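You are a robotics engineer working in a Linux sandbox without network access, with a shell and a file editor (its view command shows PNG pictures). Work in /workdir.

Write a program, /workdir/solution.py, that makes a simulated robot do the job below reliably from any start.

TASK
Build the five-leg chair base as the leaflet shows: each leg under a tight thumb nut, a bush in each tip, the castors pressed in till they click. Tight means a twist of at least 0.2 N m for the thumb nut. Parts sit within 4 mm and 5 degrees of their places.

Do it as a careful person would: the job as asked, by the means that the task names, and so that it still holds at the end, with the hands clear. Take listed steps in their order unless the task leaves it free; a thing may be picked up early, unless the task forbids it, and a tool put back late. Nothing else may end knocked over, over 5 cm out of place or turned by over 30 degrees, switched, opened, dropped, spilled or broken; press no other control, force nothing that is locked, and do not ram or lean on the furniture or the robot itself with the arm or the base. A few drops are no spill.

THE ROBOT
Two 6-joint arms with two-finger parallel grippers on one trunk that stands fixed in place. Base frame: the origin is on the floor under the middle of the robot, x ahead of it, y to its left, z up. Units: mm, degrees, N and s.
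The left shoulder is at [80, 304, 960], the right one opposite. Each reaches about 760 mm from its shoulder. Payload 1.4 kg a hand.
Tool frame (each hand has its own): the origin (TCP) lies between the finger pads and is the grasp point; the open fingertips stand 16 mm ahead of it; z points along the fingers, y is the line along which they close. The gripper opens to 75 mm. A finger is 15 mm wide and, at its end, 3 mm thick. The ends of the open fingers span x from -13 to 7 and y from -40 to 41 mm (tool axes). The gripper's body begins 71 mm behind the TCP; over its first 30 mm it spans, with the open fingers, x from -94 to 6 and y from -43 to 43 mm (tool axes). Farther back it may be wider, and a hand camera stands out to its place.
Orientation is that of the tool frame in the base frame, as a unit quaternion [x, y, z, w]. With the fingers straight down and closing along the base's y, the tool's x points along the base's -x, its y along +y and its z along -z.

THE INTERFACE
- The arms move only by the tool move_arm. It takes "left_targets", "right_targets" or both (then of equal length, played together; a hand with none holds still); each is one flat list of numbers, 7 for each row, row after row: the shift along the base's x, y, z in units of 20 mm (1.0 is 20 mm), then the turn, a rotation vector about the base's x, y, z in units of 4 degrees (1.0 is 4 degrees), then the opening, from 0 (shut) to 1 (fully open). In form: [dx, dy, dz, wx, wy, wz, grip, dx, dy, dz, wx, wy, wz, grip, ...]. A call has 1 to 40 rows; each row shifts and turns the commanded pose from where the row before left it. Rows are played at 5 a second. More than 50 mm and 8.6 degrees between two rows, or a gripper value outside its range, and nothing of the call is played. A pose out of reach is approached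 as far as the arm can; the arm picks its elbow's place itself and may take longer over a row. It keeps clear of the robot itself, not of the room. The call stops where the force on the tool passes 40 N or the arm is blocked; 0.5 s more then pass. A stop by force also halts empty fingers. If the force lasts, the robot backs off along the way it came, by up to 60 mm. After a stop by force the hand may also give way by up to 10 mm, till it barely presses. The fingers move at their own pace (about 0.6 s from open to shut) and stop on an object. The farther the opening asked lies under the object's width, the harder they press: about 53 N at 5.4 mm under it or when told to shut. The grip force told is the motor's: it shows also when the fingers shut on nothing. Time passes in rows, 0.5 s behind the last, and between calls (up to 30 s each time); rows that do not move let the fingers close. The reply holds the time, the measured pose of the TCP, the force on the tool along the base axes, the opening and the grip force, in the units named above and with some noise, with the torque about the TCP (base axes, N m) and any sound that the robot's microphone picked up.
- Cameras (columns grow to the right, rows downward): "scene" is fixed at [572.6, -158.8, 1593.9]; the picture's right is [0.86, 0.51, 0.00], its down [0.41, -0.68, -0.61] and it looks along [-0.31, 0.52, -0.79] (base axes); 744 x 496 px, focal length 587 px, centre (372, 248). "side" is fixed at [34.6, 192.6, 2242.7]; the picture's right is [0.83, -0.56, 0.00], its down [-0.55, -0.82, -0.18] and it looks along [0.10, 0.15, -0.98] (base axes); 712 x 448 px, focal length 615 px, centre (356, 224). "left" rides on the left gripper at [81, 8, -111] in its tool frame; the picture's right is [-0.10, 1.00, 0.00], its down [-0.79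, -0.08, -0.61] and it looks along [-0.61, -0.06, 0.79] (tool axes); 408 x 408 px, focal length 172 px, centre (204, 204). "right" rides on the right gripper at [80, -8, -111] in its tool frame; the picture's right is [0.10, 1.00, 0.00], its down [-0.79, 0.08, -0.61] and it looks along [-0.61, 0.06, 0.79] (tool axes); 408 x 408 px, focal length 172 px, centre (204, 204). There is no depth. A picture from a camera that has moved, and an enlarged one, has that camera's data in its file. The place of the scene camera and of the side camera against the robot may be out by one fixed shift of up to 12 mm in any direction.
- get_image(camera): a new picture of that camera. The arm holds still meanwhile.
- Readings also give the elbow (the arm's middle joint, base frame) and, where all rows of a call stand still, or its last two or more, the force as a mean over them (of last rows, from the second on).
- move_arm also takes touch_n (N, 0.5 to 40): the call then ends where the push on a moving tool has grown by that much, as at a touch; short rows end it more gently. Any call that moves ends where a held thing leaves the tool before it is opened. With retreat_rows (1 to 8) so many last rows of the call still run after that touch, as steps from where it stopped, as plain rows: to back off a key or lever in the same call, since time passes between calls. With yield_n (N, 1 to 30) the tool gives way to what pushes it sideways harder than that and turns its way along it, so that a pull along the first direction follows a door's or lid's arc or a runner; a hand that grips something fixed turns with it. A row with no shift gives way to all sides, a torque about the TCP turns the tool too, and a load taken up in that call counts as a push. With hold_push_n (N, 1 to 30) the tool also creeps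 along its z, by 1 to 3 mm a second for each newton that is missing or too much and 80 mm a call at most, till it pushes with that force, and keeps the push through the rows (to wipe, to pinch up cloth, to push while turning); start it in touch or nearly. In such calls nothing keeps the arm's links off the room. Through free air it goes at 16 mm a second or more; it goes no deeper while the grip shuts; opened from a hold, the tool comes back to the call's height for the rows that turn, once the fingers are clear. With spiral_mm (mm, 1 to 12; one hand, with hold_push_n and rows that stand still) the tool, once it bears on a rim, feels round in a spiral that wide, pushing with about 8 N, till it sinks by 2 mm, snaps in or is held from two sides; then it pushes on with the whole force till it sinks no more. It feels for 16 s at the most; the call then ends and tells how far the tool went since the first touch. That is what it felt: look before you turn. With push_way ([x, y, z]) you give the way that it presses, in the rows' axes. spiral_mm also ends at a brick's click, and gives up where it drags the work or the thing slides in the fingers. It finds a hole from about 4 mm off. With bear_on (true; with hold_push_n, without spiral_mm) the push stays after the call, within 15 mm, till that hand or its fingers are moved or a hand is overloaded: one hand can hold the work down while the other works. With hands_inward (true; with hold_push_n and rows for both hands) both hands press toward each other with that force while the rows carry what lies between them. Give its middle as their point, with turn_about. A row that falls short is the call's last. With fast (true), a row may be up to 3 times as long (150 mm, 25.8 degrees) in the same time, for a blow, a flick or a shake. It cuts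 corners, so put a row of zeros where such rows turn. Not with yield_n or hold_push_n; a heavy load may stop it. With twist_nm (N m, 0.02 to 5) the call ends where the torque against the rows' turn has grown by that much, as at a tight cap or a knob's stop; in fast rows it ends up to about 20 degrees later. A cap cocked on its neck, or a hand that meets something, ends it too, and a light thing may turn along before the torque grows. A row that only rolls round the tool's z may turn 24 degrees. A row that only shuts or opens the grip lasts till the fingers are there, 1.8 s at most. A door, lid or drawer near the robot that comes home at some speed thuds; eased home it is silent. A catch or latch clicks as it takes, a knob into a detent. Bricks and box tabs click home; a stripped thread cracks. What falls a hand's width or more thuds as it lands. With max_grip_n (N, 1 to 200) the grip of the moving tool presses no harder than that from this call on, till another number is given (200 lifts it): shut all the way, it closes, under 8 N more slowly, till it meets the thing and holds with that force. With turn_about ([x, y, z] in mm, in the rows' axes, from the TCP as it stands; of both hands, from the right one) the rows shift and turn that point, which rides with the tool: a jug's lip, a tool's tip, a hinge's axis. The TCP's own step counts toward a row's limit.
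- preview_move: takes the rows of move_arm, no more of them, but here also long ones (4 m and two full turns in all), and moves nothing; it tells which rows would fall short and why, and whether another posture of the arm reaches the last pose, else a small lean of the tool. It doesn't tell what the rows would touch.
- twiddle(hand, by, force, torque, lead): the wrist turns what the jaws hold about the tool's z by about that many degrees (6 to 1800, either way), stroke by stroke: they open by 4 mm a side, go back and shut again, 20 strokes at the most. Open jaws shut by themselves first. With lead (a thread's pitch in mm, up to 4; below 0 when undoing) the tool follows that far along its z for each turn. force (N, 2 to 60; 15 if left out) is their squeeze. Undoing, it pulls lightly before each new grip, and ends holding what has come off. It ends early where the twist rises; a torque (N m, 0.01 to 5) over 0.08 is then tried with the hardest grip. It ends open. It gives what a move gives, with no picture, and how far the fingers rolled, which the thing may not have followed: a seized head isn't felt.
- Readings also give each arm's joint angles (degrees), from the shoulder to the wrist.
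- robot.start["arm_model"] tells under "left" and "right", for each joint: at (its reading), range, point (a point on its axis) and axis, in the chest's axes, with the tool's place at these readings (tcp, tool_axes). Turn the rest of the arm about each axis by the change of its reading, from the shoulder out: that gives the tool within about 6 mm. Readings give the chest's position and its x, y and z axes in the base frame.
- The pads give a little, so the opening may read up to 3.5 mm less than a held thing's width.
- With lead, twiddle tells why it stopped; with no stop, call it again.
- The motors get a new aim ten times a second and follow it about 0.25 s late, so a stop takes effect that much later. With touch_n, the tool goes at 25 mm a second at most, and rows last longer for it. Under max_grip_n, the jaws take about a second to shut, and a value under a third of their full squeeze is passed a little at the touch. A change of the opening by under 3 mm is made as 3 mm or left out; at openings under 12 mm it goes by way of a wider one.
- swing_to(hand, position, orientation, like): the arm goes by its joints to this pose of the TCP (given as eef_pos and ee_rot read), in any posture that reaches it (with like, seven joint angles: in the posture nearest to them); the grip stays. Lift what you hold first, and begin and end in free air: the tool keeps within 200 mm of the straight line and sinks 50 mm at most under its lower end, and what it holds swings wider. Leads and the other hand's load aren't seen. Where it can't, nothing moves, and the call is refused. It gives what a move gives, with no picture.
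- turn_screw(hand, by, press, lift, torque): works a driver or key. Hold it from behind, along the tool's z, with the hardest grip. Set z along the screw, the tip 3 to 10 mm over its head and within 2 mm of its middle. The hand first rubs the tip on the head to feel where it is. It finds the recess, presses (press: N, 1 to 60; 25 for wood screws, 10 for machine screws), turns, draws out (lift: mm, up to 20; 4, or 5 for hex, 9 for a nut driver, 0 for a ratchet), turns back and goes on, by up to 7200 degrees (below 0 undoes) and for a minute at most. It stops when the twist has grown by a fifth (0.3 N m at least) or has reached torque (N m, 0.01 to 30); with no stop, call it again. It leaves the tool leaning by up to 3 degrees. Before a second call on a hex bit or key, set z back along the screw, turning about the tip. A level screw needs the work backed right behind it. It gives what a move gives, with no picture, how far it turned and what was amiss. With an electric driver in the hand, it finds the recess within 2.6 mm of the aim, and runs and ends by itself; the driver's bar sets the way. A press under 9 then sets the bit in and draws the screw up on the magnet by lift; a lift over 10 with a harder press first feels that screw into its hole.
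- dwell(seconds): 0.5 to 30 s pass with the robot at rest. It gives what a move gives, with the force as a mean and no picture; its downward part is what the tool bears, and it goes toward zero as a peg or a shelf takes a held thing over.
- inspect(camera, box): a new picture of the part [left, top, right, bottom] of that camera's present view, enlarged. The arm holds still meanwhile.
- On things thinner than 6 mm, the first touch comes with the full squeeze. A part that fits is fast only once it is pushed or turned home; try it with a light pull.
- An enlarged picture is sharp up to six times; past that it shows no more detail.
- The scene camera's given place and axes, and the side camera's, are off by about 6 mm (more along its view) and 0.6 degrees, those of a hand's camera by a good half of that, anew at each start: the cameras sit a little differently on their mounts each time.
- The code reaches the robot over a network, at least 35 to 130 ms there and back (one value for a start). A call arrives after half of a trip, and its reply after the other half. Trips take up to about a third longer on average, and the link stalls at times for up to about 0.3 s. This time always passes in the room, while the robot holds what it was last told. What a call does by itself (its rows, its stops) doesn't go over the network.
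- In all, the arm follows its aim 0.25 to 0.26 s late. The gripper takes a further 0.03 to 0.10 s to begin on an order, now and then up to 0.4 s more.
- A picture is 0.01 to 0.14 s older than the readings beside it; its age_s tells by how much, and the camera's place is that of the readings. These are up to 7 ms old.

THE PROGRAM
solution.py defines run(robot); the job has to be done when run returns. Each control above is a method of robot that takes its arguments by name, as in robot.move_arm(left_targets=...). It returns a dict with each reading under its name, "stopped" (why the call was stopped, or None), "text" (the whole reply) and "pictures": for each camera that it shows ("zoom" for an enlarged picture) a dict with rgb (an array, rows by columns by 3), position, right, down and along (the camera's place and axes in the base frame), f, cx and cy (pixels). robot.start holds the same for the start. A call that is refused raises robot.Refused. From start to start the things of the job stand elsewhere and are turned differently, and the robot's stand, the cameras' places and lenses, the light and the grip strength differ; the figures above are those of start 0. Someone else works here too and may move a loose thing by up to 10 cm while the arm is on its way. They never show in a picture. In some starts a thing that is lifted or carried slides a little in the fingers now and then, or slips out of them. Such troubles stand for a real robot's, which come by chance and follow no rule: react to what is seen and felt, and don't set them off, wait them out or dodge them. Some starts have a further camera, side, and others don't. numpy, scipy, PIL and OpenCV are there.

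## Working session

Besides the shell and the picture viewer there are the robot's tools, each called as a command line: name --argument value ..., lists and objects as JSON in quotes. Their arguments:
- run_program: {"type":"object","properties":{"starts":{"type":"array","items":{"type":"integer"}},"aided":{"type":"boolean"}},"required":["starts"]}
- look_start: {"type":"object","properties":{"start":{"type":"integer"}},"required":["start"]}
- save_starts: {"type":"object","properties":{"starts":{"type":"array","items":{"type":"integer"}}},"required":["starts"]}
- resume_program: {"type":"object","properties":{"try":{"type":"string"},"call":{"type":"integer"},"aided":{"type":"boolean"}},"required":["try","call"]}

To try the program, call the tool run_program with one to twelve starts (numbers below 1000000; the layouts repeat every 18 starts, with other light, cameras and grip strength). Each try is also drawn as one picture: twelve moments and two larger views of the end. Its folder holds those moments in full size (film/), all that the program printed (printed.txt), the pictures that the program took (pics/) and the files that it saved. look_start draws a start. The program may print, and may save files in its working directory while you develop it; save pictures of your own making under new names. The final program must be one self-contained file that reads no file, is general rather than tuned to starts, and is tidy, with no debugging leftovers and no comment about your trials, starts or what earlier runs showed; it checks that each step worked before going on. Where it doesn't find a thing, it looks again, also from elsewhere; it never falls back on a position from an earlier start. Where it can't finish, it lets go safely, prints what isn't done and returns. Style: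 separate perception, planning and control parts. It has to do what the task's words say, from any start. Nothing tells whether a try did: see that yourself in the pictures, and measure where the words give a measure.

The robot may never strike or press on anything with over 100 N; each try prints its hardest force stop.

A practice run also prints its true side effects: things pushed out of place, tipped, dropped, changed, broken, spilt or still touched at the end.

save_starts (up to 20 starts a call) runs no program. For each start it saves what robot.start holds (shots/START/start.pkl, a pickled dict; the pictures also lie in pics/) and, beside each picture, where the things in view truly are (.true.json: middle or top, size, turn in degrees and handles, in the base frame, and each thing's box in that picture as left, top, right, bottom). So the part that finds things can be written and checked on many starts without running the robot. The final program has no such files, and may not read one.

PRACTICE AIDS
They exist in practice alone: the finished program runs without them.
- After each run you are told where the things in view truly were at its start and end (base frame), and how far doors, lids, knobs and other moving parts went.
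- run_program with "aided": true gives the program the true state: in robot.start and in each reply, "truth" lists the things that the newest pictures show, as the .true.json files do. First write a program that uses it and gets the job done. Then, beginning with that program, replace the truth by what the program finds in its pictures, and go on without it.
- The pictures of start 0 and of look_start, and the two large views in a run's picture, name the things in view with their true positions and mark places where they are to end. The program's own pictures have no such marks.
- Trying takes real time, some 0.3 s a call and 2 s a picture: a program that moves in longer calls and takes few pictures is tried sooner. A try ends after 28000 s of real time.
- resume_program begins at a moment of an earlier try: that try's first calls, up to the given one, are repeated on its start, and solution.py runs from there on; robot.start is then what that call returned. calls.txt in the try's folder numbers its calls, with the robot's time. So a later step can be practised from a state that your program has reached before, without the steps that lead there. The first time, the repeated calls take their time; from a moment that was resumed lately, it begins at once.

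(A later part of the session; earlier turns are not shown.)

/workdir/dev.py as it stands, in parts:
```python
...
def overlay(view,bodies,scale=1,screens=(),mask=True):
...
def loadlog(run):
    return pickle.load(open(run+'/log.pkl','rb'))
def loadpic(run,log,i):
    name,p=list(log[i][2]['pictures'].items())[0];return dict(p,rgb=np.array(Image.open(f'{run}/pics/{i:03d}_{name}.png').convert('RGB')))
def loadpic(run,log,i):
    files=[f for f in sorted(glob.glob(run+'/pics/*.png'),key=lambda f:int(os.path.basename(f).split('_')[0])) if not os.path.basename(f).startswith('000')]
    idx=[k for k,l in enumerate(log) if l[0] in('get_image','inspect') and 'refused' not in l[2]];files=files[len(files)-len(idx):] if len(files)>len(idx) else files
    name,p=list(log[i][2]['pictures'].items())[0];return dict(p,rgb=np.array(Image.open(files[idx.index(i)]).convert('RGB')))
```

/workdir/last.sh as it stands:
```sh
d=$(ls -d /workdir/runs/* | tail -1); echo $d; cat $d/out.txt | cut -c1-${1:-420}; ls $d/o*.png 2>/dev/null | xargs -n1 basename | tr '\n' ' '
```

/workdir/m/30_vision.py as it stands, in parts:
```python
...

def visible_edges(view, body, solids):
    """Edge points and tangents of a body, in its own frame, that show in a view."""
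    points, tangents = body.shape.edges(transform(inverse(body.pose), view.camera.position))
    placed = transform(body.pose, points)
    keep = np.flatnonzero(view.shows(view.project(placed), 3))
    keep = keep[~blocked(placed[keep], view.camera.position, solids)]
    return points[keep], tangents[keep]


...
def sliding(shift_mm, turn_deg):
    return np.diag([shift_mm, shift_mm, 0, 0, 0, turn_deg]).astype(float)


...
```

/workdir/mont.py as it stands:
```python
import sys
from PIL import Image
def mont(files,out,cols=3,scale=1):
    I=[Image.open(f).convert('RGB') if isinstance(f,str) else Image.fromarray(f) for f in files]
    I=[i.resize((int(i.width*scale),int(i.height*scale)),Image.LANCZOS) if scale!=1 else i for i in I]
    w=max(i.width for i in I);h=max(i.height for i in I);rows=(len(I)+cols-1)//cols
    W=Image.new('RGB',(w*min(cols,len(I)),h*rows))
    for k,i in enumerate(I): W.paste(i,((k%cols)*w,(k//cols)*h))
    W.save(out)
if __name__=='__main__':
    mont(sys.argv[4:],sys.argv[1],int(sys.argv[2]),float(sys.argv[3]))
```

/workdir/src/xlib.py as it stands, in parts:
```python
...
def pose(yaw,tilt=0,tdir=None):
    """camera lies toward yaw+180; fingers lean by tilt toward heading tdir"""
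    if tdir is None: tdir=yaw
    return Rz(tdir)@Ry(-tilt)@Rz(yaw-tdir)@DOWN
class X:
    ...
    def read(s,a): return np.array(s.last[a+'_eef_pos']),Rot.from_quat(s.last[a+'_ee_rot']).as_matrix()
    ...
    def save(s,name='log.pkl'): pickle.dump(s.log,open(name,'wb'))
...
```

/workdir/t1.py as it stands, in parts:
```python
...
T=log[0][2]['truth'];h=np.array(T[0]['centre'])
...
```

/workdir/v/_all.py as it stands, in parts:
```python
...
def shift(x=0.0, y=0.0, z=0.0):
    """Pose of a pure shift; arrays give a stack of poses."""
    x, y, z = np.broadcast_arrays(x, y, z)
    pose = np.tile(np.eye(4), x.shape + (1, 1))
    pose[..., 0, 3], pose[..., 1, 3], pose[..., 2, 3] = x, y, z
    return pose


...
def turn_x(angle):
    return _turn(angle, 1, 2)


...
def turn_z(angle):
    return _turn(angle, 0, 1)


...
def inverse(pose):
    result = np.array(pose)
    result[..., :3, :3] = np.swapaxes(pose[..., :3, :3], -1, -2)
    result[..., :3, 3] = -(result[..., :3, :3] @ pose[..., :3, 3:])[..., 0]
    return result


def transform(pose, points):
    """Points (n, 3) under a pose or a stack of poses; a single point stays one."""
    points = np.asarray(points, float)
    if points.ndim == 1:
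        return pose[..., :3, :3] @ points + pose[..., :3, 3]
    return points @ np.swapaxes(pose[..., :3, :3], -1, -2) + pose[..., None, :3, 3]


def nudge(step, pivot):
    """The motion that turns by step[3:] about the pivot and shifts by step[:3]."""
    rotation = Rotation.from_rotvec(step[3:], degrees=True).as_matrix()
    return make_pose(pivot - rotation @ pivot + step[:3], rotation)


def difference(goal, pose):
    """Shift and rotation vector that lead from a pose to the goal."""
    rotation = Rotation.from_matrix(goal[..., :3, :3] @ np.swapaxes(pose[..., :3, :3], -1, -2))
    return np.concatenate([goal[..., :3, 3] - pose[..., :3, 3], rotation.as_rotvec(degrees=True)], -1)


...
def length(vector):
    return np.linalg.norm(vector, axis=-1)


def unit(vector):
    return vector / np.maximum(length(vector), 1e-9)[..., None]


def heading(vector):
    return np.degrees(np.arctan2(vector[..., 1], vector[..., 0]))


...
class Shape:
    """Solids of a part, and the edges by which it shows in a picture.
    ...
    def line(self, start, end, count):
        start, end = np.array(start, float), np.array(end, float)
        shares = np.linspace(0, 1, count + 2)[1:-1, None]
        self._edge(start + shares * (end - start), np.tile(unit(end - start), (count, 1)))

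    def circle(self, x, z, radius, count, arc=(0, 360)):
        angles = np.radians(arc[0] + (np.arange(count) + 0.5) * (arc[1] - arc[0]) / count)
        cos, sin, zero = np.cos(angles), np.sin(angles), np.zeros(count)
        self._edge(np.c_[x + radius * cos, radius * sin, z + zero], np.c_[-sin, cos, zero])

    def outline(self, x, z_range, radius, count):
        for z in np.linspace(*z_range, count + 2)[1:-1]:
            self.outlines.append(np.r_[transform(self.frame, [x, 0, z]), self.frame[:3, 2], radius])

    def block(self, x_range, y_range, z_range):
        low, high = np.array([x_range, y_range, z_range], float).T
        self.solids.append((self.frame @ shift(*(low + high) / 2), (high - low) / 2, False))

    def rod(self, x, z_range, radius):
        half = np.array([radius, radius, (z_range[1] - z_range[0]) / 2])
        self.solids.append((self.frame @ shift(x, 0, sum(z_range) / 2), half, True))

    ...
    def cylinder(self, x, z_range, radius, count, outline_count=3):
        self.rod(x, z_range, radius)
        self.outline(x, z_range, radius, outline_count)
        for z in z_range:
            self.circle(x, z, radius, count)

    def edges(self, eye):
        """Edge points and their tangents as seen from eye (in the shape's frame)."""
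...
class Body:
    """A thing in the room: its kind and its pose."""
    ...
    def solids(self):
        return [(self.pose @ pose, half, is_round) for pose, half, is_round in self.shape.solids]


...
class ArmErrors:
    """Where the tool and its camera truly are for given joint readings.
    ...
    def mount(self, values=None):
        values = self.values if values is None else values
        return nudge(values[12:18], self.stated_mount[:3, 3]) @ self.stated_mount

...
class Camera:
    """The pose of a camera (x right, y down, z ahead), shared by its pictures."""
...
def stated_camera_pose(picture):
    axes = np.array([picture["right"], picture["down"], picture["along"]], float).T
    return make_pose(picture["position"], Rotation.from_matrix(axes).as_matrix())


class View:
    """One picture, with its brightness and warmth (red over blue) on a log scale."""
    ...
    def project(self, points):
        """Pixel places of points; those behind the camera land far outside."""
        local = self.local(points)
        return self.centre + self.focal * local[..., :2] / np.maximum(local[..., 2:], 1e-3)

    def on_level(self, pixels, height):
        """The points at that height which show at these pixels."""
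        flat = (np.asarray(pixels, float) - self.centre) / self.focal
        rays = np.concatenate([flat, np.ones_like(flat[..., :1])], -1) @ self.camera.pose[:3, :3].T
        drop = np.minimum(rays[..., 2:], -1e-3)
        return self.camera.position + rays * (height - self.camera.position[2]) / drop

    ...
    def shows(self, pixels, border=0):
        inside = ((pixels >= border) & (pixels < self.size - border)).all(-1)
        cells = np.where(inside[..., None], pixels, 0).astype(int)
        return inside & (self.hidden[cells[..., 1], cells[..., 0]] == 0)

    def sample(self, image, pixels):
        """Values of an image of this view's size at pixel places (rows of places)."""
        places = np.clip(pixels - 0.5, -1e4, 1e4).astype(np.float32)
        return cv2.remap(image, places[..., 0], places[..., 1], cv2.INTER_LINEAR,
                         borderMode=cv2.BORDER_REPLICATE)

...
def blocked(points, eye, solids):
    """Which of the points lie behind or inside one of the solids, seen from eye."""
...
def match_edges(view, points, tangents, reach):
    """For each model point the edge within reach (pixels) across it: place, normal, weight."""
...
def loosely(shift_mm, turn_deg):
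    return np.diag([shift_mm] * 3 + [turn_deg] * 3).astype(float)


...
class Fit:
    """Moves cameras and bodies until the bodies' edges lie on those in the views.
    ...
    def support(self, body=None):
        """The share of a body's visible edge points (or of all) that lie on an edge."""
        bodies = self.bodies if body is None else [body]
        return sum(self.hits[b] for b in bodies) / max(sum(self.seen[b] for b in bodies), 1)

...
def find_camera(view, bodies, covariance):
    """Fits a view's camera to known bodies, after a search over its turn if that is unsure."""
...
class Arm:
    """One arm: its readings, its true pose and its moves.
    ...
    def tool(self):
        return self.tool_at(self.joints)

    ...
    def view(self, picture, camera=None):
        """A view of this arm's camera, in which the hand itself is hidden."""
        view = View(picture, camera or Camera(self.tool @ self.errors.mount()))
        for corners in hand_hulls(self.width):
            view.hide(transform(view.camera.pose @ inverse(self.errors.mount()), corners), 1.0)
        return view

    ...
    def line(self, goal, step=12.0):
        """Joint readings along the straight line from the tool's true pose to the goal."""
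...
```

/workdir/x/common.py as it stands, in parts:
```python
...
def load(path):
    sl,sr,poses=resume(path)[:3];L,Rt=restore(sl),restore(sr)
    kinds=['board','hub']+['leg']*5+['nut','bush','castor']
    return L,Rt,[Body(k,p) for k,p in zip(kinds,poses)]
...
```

```bash
cd /workdir; sh last.sh 330 | grep -v fing; tail -3 $(ls -d runs/* | tail -1)/calls.txt | cut -c1-100
```

```text
/workdir/runs/019_start4
cal right 0.73 856 [10.96 -3.22  5.21  2.18  0.32  4.82]
cal right 0.77 507 [-2.43  3.79 -6.46 -0.2  -0.4  -0.22]
cal right 0.72 522 [-4.14 -1.39 -1.68  0.19 -0.23  0.24]
cal right 0.71 881 [ 0.04 -2.39 -1.21  0.14 -0.08 -0.06]
cal right 0.71 711 [-0.21  0.34 -1.04  0.25  0.07 -0.07]
cal right 0.70 960 [-0.   -2.26 -1.38  0.41  0.01  0.14]
cal right 0.71 744 [-0.53  0.1  -0.12 -0.07 -0.14 -0.05]
cal right 0.77 508 [-0.24 -0.02  0.42 -0.17  0.16  0.03]
[-5.92  0.19  4.07 -0.02 -0.39 -0.08 -0.68  0.78 -1.08 -0.92 -2.17 -4.96 -1.47 -0.24  1.74 -0.01  0.08 -0.6   0.05  0.48]
obs pick #20 | cam  [ 0.83 -1.03 -1.2   0.19  0.26  0.08] | bush 0.85 [-0.03  0.32  0.    0.    0.    0.  ]
at bush #21 t503 [ 326.14 -110.63  777.61] err [ 1.16 -0.95  0.01 -0.12 -0.09  0.23] F [ 0.6 -1.8  3.2] M [-0.05  0.03  0.05] w 40.0/0
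shut #22 t504 [ 326.45 -111.34  778.02] err [ 1.47 -1.66  0.42 -0.13 -0.08  0.1 ] F [ 1.   0.6 -0.7] M [0.05 0.05 0.01] w 22.0/57
lift #23 t506 [ 324.65 -110.95  797.57]  F [ 0.5 -0.9 -4.4] M [-0.02 -0.08  0.05] w 22.0/57
lift #24 t509 [ 325.17 -110.57  877.95]  F [ 1.8  0.7 -3.6] M [ 0.   -0.06  0.03] w 22.0/57
over #25 t512 [364.02  45.99 862.51]  F [ -9.5 -12.8  -1.6] M [ 0.   -0.04  0.02] w 22.0/57
obs over #27 | cam  [ 1.49 -0.6   0.5   0.16 -0.06  0.01] | hub 0.77 [-0.9  -0.08  0.    0.    0.    0.27] | leg 0.89 [ 0.17 -2.05  0.    0.    0.    1.6 ] | bush 0.77 [ 2.99  0.73 -2.01 -0.22 -0.03 -0.  ]
obs high #30 | cam  [ 0.04 -0.71 -0.42 -0.11  0.14  0.09] | hub 0.82 [ 0.28 -0.1   0.    0.    0.   -0.07] | leg 0.92 [ 0.06 -0.01  0.    0.    0.    0.  ] | bush 0.67 [-0.56 -0.94 -0.87 -0.27 -0.01 -0.  ]
   off [ 1.64 -0.34 29.65] [-0.48 -0.25 -0.09] in hand [-2.72  0.27 32.05] [-0.01  0.   -1.  ]
hover #31 t516 [365.42  43.78 831.44] err [ 2.11 -0.65 -1.59 -0.25 -0.41 -0.1 ] F [ 9.4 11.1  0.2] M [-0.08  0.   -0.03] w 22.0/58
obs hover #33 | cam  [-0.71  0.62  0.39 -0.03 -0.08  0.12] | hub 0.76 [0.   0.1  0.   0.   0.   0.05] | leg 0.76 [ 0.49  0.51  0.    0.    0.   -0.12] | bush 0.67 [-0.71  0.52  0.3  -0.24 -0.03 -0.  ]
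   off [ 1.24 -0.89 19.09] [-0.49 -0.43 -0.1 ] in hand [-2.72  0.31 32.08] [-0.01 -0.   -1.  ]
obs hover #37 | cam  [ 0.15  0.38 -0.01  0.21  0.06  0.07] | hub 0.77 [0.04 0.41 0.   0.   0.   0.03] | leg 0.90 [-0.58 -0.31  0.    0.    0.    0.12] | bush 0.65 [ 0.01  0.4   0.78 -0.21 -0.03 -0.  ]
   off [ 1.25  1.85 19.22] [-0.28 -0.29 -0.16] in hand [-2.26  0.21 31.6 ] [-0.02  0.   -1.  ]
obs hover #41 | cam  [-0.16 -0.29  0.49 -0.18 -0.12 -0.03] | hub 0.79 [-0.13 -0.03  0.    0.    0.   -0.  ] | leg 0.88 [-0.13  0.09  0.    0.    0.    0.13] | bush 0.60 [ 0.16 -0.76  0.19 -0.18 -0.03 -0.  ]
   off [ 1.08  0.38 19.47] [-0.65 -0.25 -0.14] in hand [-2.22  0.23 31.61] [-0.02 -0.   -1.  ]
obs hover #46 | cam  [-0.38  0.42 -0.37  0.08  0.11  0.12] | hub 0.79 [ 0.09 -0.34  0.    0.    0.   -0.02] | leg 0.91 [ 0.1  -0.42  0.    0.    0.   -0.14] | bush 0.63 [-0.83  0.23  0.09 -0.26 -0.03  0.  ]
   off [ 0.06  1.45 19.7 ] [-0.57 -0.01 -0.27] in hand [-1.87  0.23 31.27] [-0.02  0.   -1.  ]
dip #50 t531 [362.3   44.71 825.46]  F [-5.4 -6.3  2.6] M [0.13 0.04 0.02] w 22.0/57
obs dip #52 | cam  [ 0.79 -0.68  0.04 -0.06 -0.07 -0.17] | hub 0.76 [-0.13  0.12  0.    0.    0.    0.  ] | leg 0.86 [-0.2   0.17  0.    0.    0.   -0.14] | bush 0.63 [ 1.19 -0.14 -1.08 -0.09  0.01 -0.  ]
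   off [ 0.63 -1.26 12.51] [-1.7   0.02 -0.09] in hand [-2.54  0.24 32.29] [-0.02  0.   -1.  ]
([364.0, 45.0, 808.0], -90.0, 0, [797.0, 819.0]) [362.55  47.56 797.  ]
CHECKPOINT g 52
press 0 #53 t532 [363.6   44.37 826.33] err [ 0.77  0.14 14.51 -1.09 -0.09 -0.16] F [ 8.1 10.   2.7] M [-0.1   0.   -0.03] w 22.0/57
press 3 #54 t534 [363.92  43.88 825.95] err [ 1.09 -0.36 14.14 -0.94 -0.17 -0.23] F [7.4 9.7 4.1] M [-0.13  0.    0.01] w 22.0/57
press 6 #55 t535 [363.61  43.76 824.85] err [ 0.78 -0.47 13.04 -0.99 -0.13 -0.2 ] F [5.9 8.6 9.9] M [-0.07  0.04 -0.03] w 22.0/57
press 10 #56 t536 [363.63  43.3  824.43] err [ 0.8  -0.94 12.62 -0.66 -0.3  -0.17] F [ 5.6  7.1 12.7] M [-0.18  0.02 -0.07] w 22.0/57
press 15 #57 t537 [362.93  43.22 823.85] err [ 0.1  -1.02 12.04 -0.6  -0.34 -0.12] F [ 4.7  6.3 17.1] M [-0.1   0.07 -0.06] w 22.0/58
press 20 #58 t538 [362.54  42.72 822.96] err [-0.29 -1.51 11.15 -0.63 -0.28 -0.13] F [ 2.3  3.1 20.9] M [-0.13 -0.03 -0.03] w 22.0/58
open #60 t540 [363.63  43.52 826.31]  F [-1.2 -1.2 -1. ] M [ 0.02 -0.01  0.06] w 40.0/0
obs done #63 | cam  [-0.   -0.11 -0.16  0.1  -0.04  0.13] | hub 0.79 [-0.14 -0.12  0.    0.    0.    0.05] | leg 0.88 [ 0.05 -0.11  0.    0.    0.    0.01] | bush 0.30 [-0.8   1.77  3.38  0.    0.    0.  ]
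([362.0, 52.0, 803.0], -98.0, 54, [785.0, 821.0]) [362.61  47.44 797.  ] [361.76  49.33 783.98]
CHECKPOINT h 63
o020_pick.png o027_over.png o030_high.png o033_hover.png o037_hover.png o041_hover.png o046_hover.png o052_dip.png o063_done.png 
367 542.0 s move_arm
368 542.0 s get_image
369 542.1 s inspect
```

```bash
cd /workdir/runs/019_start4; python - <<'E'
from PIL import Image
fs=['o020_pick.png','o046_hover.png','o052_dip.png','o063_done.png']
W=Image.new('RGB',(1632,816))
for k,f in enumerate(fs): W.paste(Image.open(f),((k%2)*816,(k//2)*408))
W.save('../../v/a.png')
E
```

```text
(no output)
```

View /workdir/v/a.png

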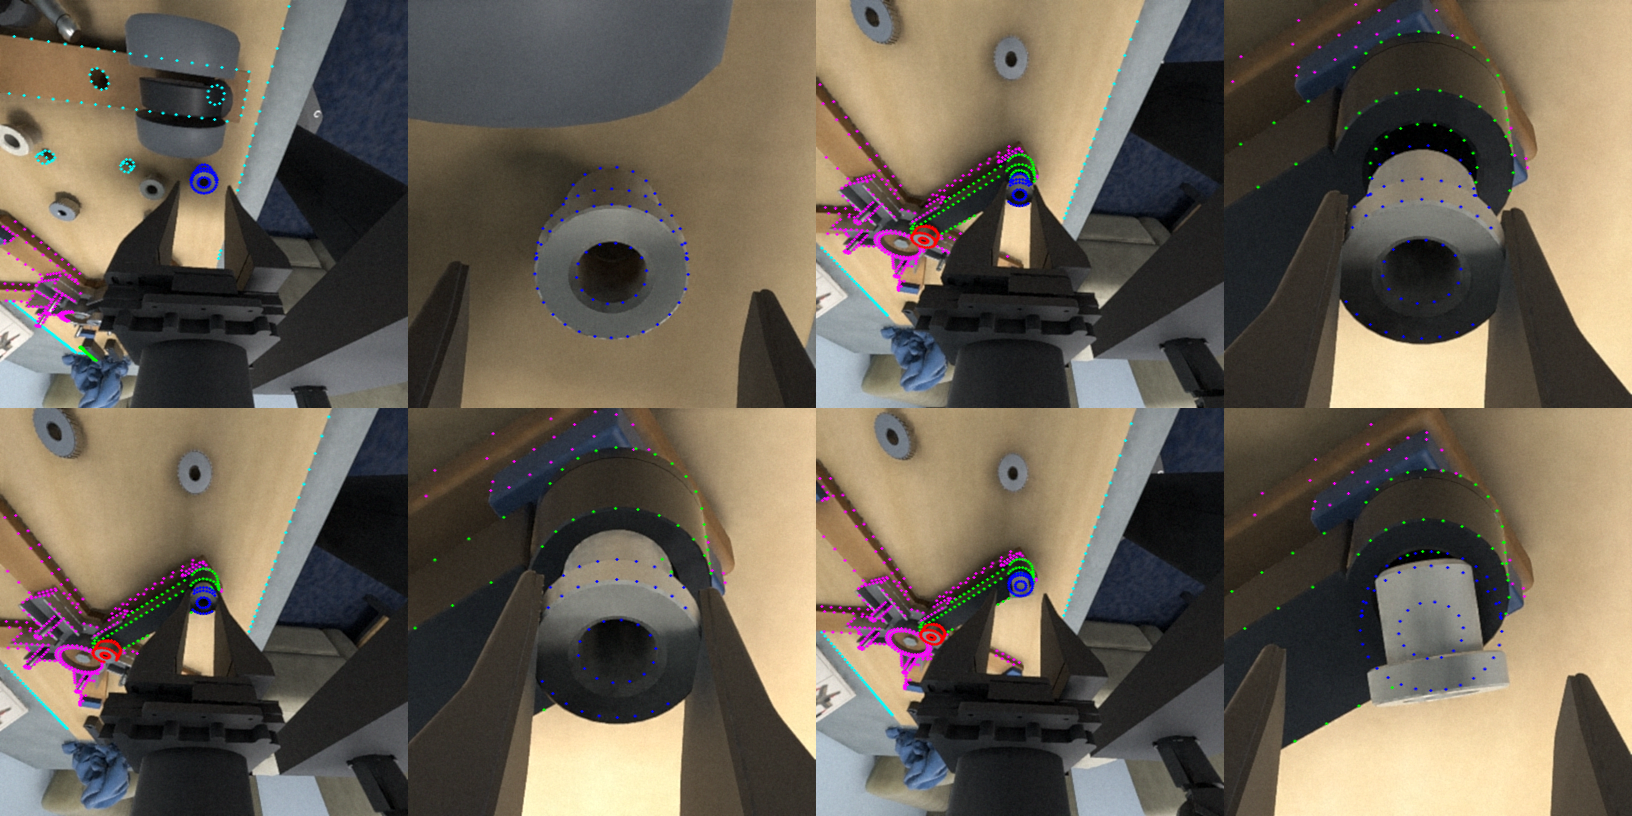

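```bash
cd /workdir; cat > t4.py <<'E'
from dev import *
run='/workdir/runs/019_start4';log=loadlog(run)
def cam_of(ck,idx):
    st=pickle.load(open(run+f'/ck_{ck}.pkl','rb'))[1];s=st[idx]
    a=Arm.__new__(Arm);vars(a).update(s[0]);a.errors=ArmErrors.__new__(ArmErrors);vars(a.errors).update(s[1]);return a,st[2]
def radial(view,c,z,rs,arc=(0,360)):
    an=np.radians(np.arange(*arc,2.));P=np.stack([c[0]+rs[:,None]*np.cos(an),c[1]+rs[:,None]*np.sin(an),np.full((len(rs),len(an)),z)],-1)
    return view.sample(view.channels,view.project(P))
def circ(view,c,z,r,arc=(0,360),reach=5):
    c=np.array(c[:2],float)
    for it in range(8):
        s=Shape();s.circle(0,0,r,90,arc);P=s.points+[*c,z]
        pl,n,w=match_edges(view,P,s.tangents,reach if it<4 else 2.5);Q=view.on_level(pl,z)[:,:2];d=unit(Q-c);e=length(Q-c)-r
        w=w/(1+(e/.15)**2) if it>2 else w
        A=np.c_[d,np.ones(len(d))];x=np.linalg.solve(A.T@(A*w[:,None])+1e-3*np.eye(3),A.T@(w*e));c+=x[:2];r+=x[2]
    return c,round(r,2),round(w.mean(),2)
a,poses=cam_of('g',0);cam=Camera(a.tool@a.errors.mount())
v=View(loadpic(run,log,52),cam);print(cam.position,heading(cam.position-[364,45,0]))
print('on rim: flange',circ(v,[364,45],818.6,12,reach=8),'chamfer',circ(v,[364,45],818.6,7,reach=6))
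a,poses=cam_of('h',1);cam=Camera(a.tool@a.errors.mount());v=View(loadpic(run,log,63),cam)
print('socket outer',circ(v,[362.6,47.4],797,14.2,(-10,190)),circ(v,[362.6,47.4],797,14.2,(170,370)))
board=Body('board',poses[0]);hub=Body('hub',poses[1]);leg=Body('leg',poses[2])
p=loadpic(run,log,19);a.width=40;cam=Camera(stated_camera_pose(p));w=a.view(p,cam);f=find_camera(w,[board,hub],np.diag([8,8,8,3,3,3.])**2);print(f.support(),cam.position)
v=View(loadpic(run,log,20),cam)
print('pick: flange',circ(v,[325,-110],770.6,12,reach=10),'chamfer',circ(v,[325,-110],770.6,7,reach=6))
ims=[cv2.resize(loadpic(run,log,i)['rgb'],None,fx=2,fy=2,interpolation=cv2.INTER_CUBIC) for i in(27,63)]
Image.fromarray((255*(np.hstack(ims)/255.)**.6).astype(np.uint8)).save('v/a.png')
E
python t4.py
```

```text
[371.84 -34.61 935.09] -84.37482517456945
on rim: flange (array([363.31,  44.82]), np.float64(11.92), np.float64(0.64)) chamfer (array([363.25,  45.6 ]), np.float64(6.55), np.float64(0.52))
socket outer (array([362.76,  46.68]), np.float64(14.44), np.float64(0.25)) (array([362.58,  47.23]), np.float64(14.12), np.float64(0.7))
0.74652743 [ 333.45 -190.65  910.92]
pick: flange (array([ 324.79, -109.68]), np.float64(11.98), np.float64(0.74)) chamfer (array([ 324.83, -108.9 ]), np.float64(6.42), np.float64(0.54))
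```

View /workdir/v/a.png

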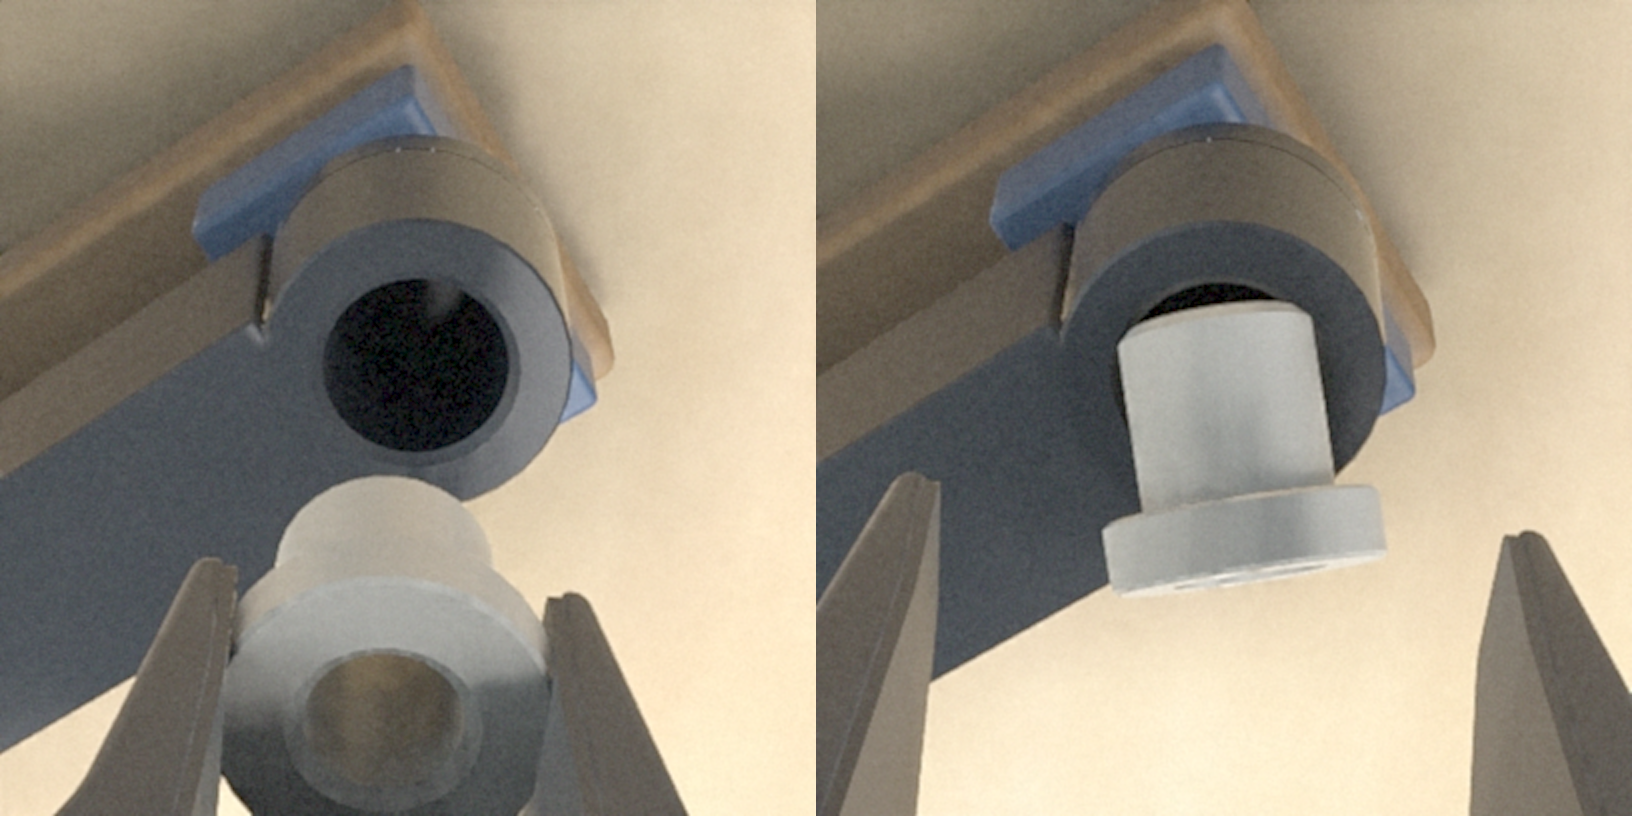

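```bash
cd /workdir; cat >> dev.py <<'E'
from scipy.optimize import least_squares
def fitdims(make,p0,obs,its=(5,4,3,2.5,2,2),sig=1.):
    """obs: list of (views,pose,freedom(6x6),screens)"""
    names=list(p0);x=np.r_[[p0[n] for n in names],np.zeros(6*len(obs))];x0=x.copy();n=len(names)
    def model(x):
        s=make(**dict(zip(names,x[:n])));return s,[nudge(o[2]@x[n+6*k:n+6*k+6],o[1][:3,3])@o[1] for k,o in enumerate(obs)]
    for reach in its:
        s,poses=model(x);M=[]
        for k,o in enumerate(obs):
            b=Body('x',poses[k],s);S=b.solids()+[q for t in o[3] for q in t.solids()]
            for v in o[0]:
                P,T=s.edges(transform(inverse(b.pose),v.camera.position));P=transform(b.pose,P);T=T@b.pose[:3,:3].T
                keep=np.flatnonzero(v.shows(v.project(P),3)&~blocked(P,v.camera.position,S));M.append((k,v,keep,*match_edges(v,P[keep],T[keep],reach)))
        def res(x):
            s,poses=model(x);r=[(x-x0)[:n]/sig*.5,x[n:]*.5]
            for k,v,keep,pl,nr,w in M:
                P=transform(poses[k],s.edges(transform(inverse(poses[k]),v.camera.position))[0][keep]);r.append(((v.project(P)-pl)*nr).sum(1)*np.sqrt(w))
            return np.concatenate(r)
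        r=least_squares(res,x,loss='cauchy',f_scale=.7,max_nfev=12);x=r.x
    print({k:round(float(v),2) for k,v in zip(names,x)},'rms %.2f'%np.sqrt(np.mean(np.minimum(r.fun**2,4))))
    s,poses=model(x)
    for k,o in enumerate(obs): print('  ',difference(poses[k],o[1]))
    return s,poses
def arm_of(s):
    a=Arm.__new__(Arm);vars(a).update(s[0]);a.errors=ArmErrors.__new__(ArmErrors);vars(a.errors).update(s[1]);return a
def save(ims,name='a',gamma=1):
    Image.fromarray((255*(np.hstack(ims)/255.)**gamma).astype(np.uint8)).save(f'/workdir/v/{name}.png')
E
cat > t4.py <<'E'
from dev import *
run='/workdir/runs/019_start4';log=loadlog(run)
def make(R=12,H=21.6,B=16.4,r=8.3,c=.7,ci=7.1,bi=5.6,zi=20.1):
    s=Shape();s.cylinder(0,(B,H),R,60,3);s.rod(0,(0,B),r);s.outline(0,(1,B),r,10);s.circle(0,c,r,50);s.circle(0,H,ci,40);s.circle(0,zi,bi,40);return s
st=pickle.load(open(run+'/ck_g.pkl','rb'))[1];a=arm_of(st[0]);poses=st[2]
board=Body('board',poses[0]);hub=Body('hub',poses[1]);leg=Body('leg',poses[2])
def views(i,w):
    p=loadpic(run,log,i);a.width=w;cam=Camera(stated_camera_pose(p));v=a.view(p,cam);find_camera(v,[board,hub,leg],np.diag([8,8,8,3,3,3.])**2);Fit([v],[board,hub,leg],{cam:loosely(3,1)},(3,2,2,2))
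    return a.view(loadpic(run,log,i+1),cam)
v1=views(19,40);v2=views(51,22);v3=views(62,40)
T3=shift(362.6,46,793)@turn_z(-8)@turn_x(54)
b=Body('x',T3,make());f=Fit([v3],[b],{b:loosely(5,8)},(25,20,16,12,9,7,5,4,3));print(f.support(),b.pose[:3,3],b.pose[:3,2])
obs=[([v1],shift(325,-110,749),np.diag([1,1,.3,0,0,0.]),[]),([v2],shift(363.5,44.8,797),np.diag([1,1,.3,1,1,0.]),[])]
if f.support()>.5: obs.append(([v3],b.pose,loosely(3,3),[]))
s,P=fitdims(make,dict(R=12,H=21.6,B=16.4,r=8.3,c=.7,ci=7.1,bi=5.6,zi=20.1),obs,its=(7,6,5,4,3,2,2),sig=.3)
save([overlay(o[0][0],[Body('bush',p,s)],1.5,mask=False) for o,p in zip(obs,P)],gamma=.7)
E
python t4.py
```

```text
0.3187212 [363.04  40.6  816.23] [-0.06 -0.94  0.35]
{'R': 12.05, 'H': 21.5, 'B': 16.23, 'r': 8.45, 'c': 1.05, 'ci': 6.89, 'bi': 5.6, 'zi': 20.1} rms 0.53
   [-0.19  0.23  0.23  0.    0.    0.  ]
   [-0.32  0.16 -0.46 -0.62 -0.04  0.  ]
```

View /workdir/v/a.png

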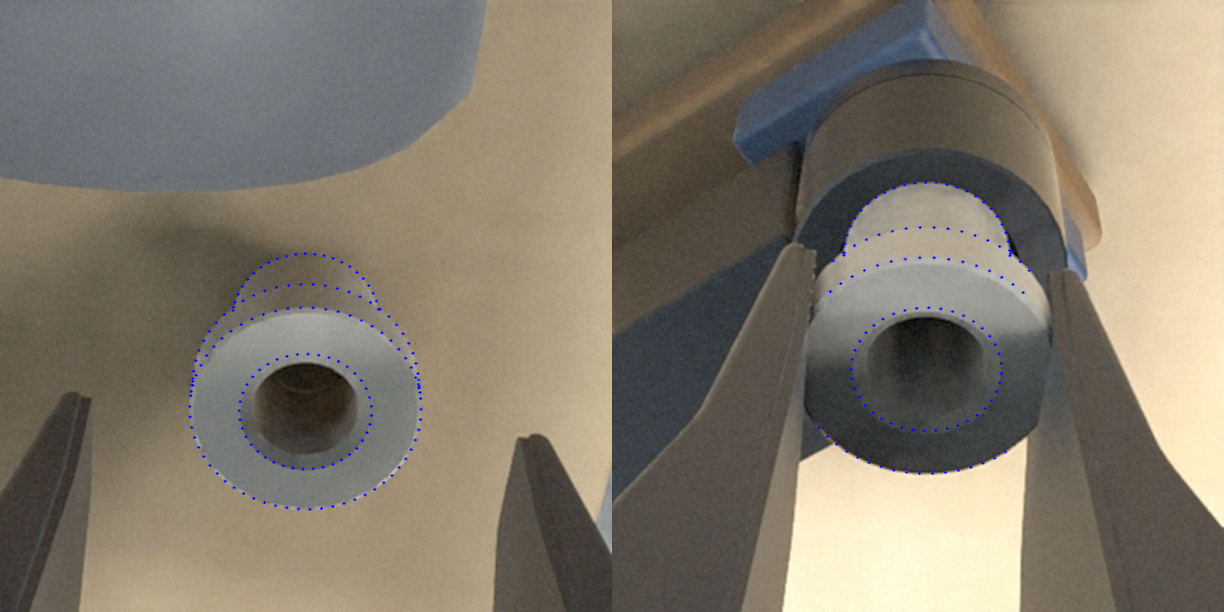

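```bash
cd /workdir; python - <<'E'
s=open('m/30_vision.py').read()
s=s.replace('''    keep = keep[~blocked(placed[keep], view.camera.position, solids)]
''','''    nearer = placed[keep] + CHAMFER_DEPTH * unit(view.camera.position - placed[keep])
    keep = keep[~blocked(nearer, view.camera.position, solids)]
''').replace('''def visible_edges(''','''CHAMFER_DEPTH = 2.0         # an edge sunk this little under a face still shows


def visible_edges(''')
open('m/30_vision.py','w').write(s)
s=open('dev.py').read()
s=s.replace("~blocked(P,v.camera.position,S)","~blocked(P+2*unit(v.camera.position-P),v.camera.position,S)")
open('dev.py','w').write(s)
E
grep -n obs runs/014_start4/out.txt | cut -c1-60 | head -40 | tr '\n' ' '; grep obs runs/015_start4/out.txt | cut -c1-20| tr '\n' ' '
cat > t4.py <<'E'
from dev import *
run='/workdir/runs/019_start4';log=loadlog(run)
def make(R=12,H=21.6,B=16.4,r=8.3,c=.7,bi=5.6,zi=20.1):
    s=Shape();s.cylinder(0,(B,H),R,60,3);s.rod(0,(0,B),r);s.outline(0,(1,B),r,10);s.circle(0,c,r,50);s.circle(0,zi,bi,40);return s
st=pickle.load(open(run+'/ck_g.pkl','rb'))[1];a=arm_of(st[0]);poses=st[2]
board=Body('board',poses[0]);hub=Body('hub',poses[1]);leg=Body('leg',poses[2])
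def views(i,w,B=None):
    B=B or [board,hub,leg]
    p=loadpic(run,log,i);a.width=w;cam=Camera(stated_camera_pose(p));v=a.view(p,cam);find_camera(v,B,np.diag([8,8,8,3,3,3.])**2);f=Fit([v],B,{cam:loosely(3,1)},(3,2,2,2));print('cam %.2f'%f.support())
    return a.view(loadpic(run,log,i+1),cam)
v1=views(19,40);v2=views(51,22);v3=views(26,22)
obs=[([v1],shift(325,-110,749),np.diag([1,1,.3,0,0,0.]),[]),([v2],shift(363.5,44.8,797),np.diag([1,1,.3,1,1,0.]),[])]
s,P=fitdims(make,dict(R=12,H=21.6,B=16.4,r=8.4,c=1,bi=5.6,zi=20.3),obs,its=(7,6,5,4,3,2,2),sig=.3)
ims=[overlay(o[0][0],[Body('bush',p,s)],1.3,mask=False) for o,p in zip(obs,P)]
def mleg(R=14.2,H=22,bs=8.5,zs=20.9,w=12.3,e=-83.5,hx=-60.7,hr=4.4,hz=21.3):
    s=Shape();s.block((e,60),(-w,w),(0,H));s.rod(69.3,(0,H),R);s.outline(69.3,(0,H),R,6)
    for z in(0,H):
        for y in(-w,w): s.line([e,y,z],[61,y,z],30)
        s.line([e,-w,z],[e,w,z],10);s.circle(69.3,z,R,40,(-120,120))
    s.circle(hx,hz,hr,24);s.circle(69.3,zs,bs,40);return s
obs=[([v3],leg.pose,sliding(1,.5),[Body('bush',shift(364,45,834))])]
run='/workdir/runs/014_start4';log=loadlog(run);a=arm_of(pickle.load(open(run+'/ck_b.pkl','rb'))[1][0]);hub=Body('hub',shift(502.8,200,749)@turn_z(180))
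legs=[Body('leg',shift(345+64*k,544,749)@turn_z(-90)) for k in range(5)]
i=[k for k,l in enumerate(log) if l[0]=='inspect'][0];v4=views(i-1,46,[board,hub]+legs);obs.append(([v4],legs[0].pose,sliding(1,.5),[]))
i=[k for k,l in enumerate(log) if l[0]=='inspect'][-1];v5=views(i-1,45,[board,hub]);obs.append(([v5],hub.pose@shift(118.7,0,26),sliding(1,.5),[hub]))
s,P=fitdims(mleg,dict(R=14.2,H=22,bs=8.5,zs=20.9,w=12.3,e=-83.5,hx=-60.7,hr=4.4,hz=21.3),obs,its=(6,5,4,3,2,2),sig=.4)
ims2=[overlay(o[0][0],[Body('leg',p,s)],1.3,mask=False) for o,p in zip(obs,P)]
save([np.vstack([np.hstack(ims+[ims[0]*0]),np.hstack(ims2)])],gamma=.7)
E
python t4.py
```

```text
18:obs pick #20 | cam  [ 0.26  0.34 -0.64 -0.81  0.06  0.3 ] 24:obs high #27 | cam  [-0.07  0.05  0.43  0.09  0.13 -0.12] 27:obs hover #30 | cam  [ 0.74 -0.68 -0.42 -0.08 -0.23  0.03 33:obs hover #36 | cam  [-0.26  0.55 -0.47 -0.07  0.13  0.09 37:obs dip #40 | cam  [ 0.25 -0.08  0.38 -0.02 -0.19  0.02]  40:obs high #44 | cam  [-0.46 -0.29  0.1   0.02  0.15 -0.08] 43:obs hover #47 | cam  [-0.14  0.1  -0.27  0.18 -0.02 -0.01 54:obs hover #58 | cam  [-0.31 -0.88 -0.45 -0.12  0.07 -0.07 63:obs dip #67 | cam  [ 0.24  0.13  0.64 -0.03 -0.1   0.08]  66:obs high #71 | cam  [ 0.14  0.56 -0.79  0.02  0.06  0.04] 69:obs hover #74 | cam  [-0.01  0.56  1.15  0.08 -0.05  0.05 75:obs hover #80 | cam  [-0.11 -0.96 -0.53 -0.13  0.03 -0.1  83:obs dip #88 | cam  [ 0.63  0.88 -0.21  0.16 -0.11  0.19]  86:obs high #92 | cam  [-0.4   0.02 -0.36 -0.07  0.05 -0.12] 89:obs hover #95 | cam  [-0.26 -0.5   0.86  0.04  0.12 -0.07 97:obs hover #103 | cam  [ 0.24  0.21 -0.57 -0.08 -0.02 -0.0 103:obs dip #109 | cam  [ 0.29  0.7   0.09  0.15 -0.18  0.15 106:obs high #113 | cam  [-0.28 -0.33 -0.32 -0.11  0.16 -0.1 109:obs hover #116 | cam  [-0.38 -0.95  0.83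  0.13 -0.03 -0. 115:obs hover #122 | cam  [ 0.5   1.03 -0.75 -0.14  0.08  0. 119:obs dip #126 | cam  [-0.03  0.15  0.98 -0.04 -0.07 -0.05 122:obs high #130 | cam  [ 0.21  0.06 -0.26  0.09 -0.09  0.0 125:obs hover #133 | cam  [-0.29 -0.1  -0.01  0.09  0.07  0. 136:obs hover #144 | cam  [ 0.09 -0.28 -0.84 -0.02  0.05 -0. 141:obs dip #149 | cam  [ 0.01 -0.02  0.63 -0.04 -0.1   0.07 144:obs down #151 | cam  [-0.61 -0.01  0.24 -0.01  0.17 -0.0 146:obs done #155 | cam  [ 0.34 -0.72 -0.82 -0.09 -0.22  0.0 obs pick #5 | cam  [ obs high #12 | cam   obs hover #15 | cam  obs hover #27 | cam  obs hover #38 | cam  obs hover #41 | cam  obs dip #46 | cam  [ obs tw #49 | cam  [- obs tw #52 | cam  [  obs tw #55 | cam  [  cam 0.76
cam 0.75
cam 0.80
{'R': 12.04, 'H': 21.43, 'B': 16.21, 'r': 8.45, 'c': 1.08, 'bi': 5.46, 'zi': 20.79} rms 0.44
   [-0.18  0.22  0.23  0.    0.    0.  ]
   [-0.32  0.06 -0.29 -0.64  0.11  0.  ]
cam 0.97
cam 0.89
{'R': 14.47, 'H': 21.6, 'bs': 8.56, 'zs': 20.94, 'w': 12.51, 'e': -83.5, 'hx': -60.81, 'hr': 4.57, 'hz': 21.24} rms 0.38
   [-0.08  0.29  0.    0.    0.    0.3 ]
   [-0.02  0.79  0.    0.    0.   -0.  ]
   [0.04 0.37 0.   0.   0.   0.11]
```

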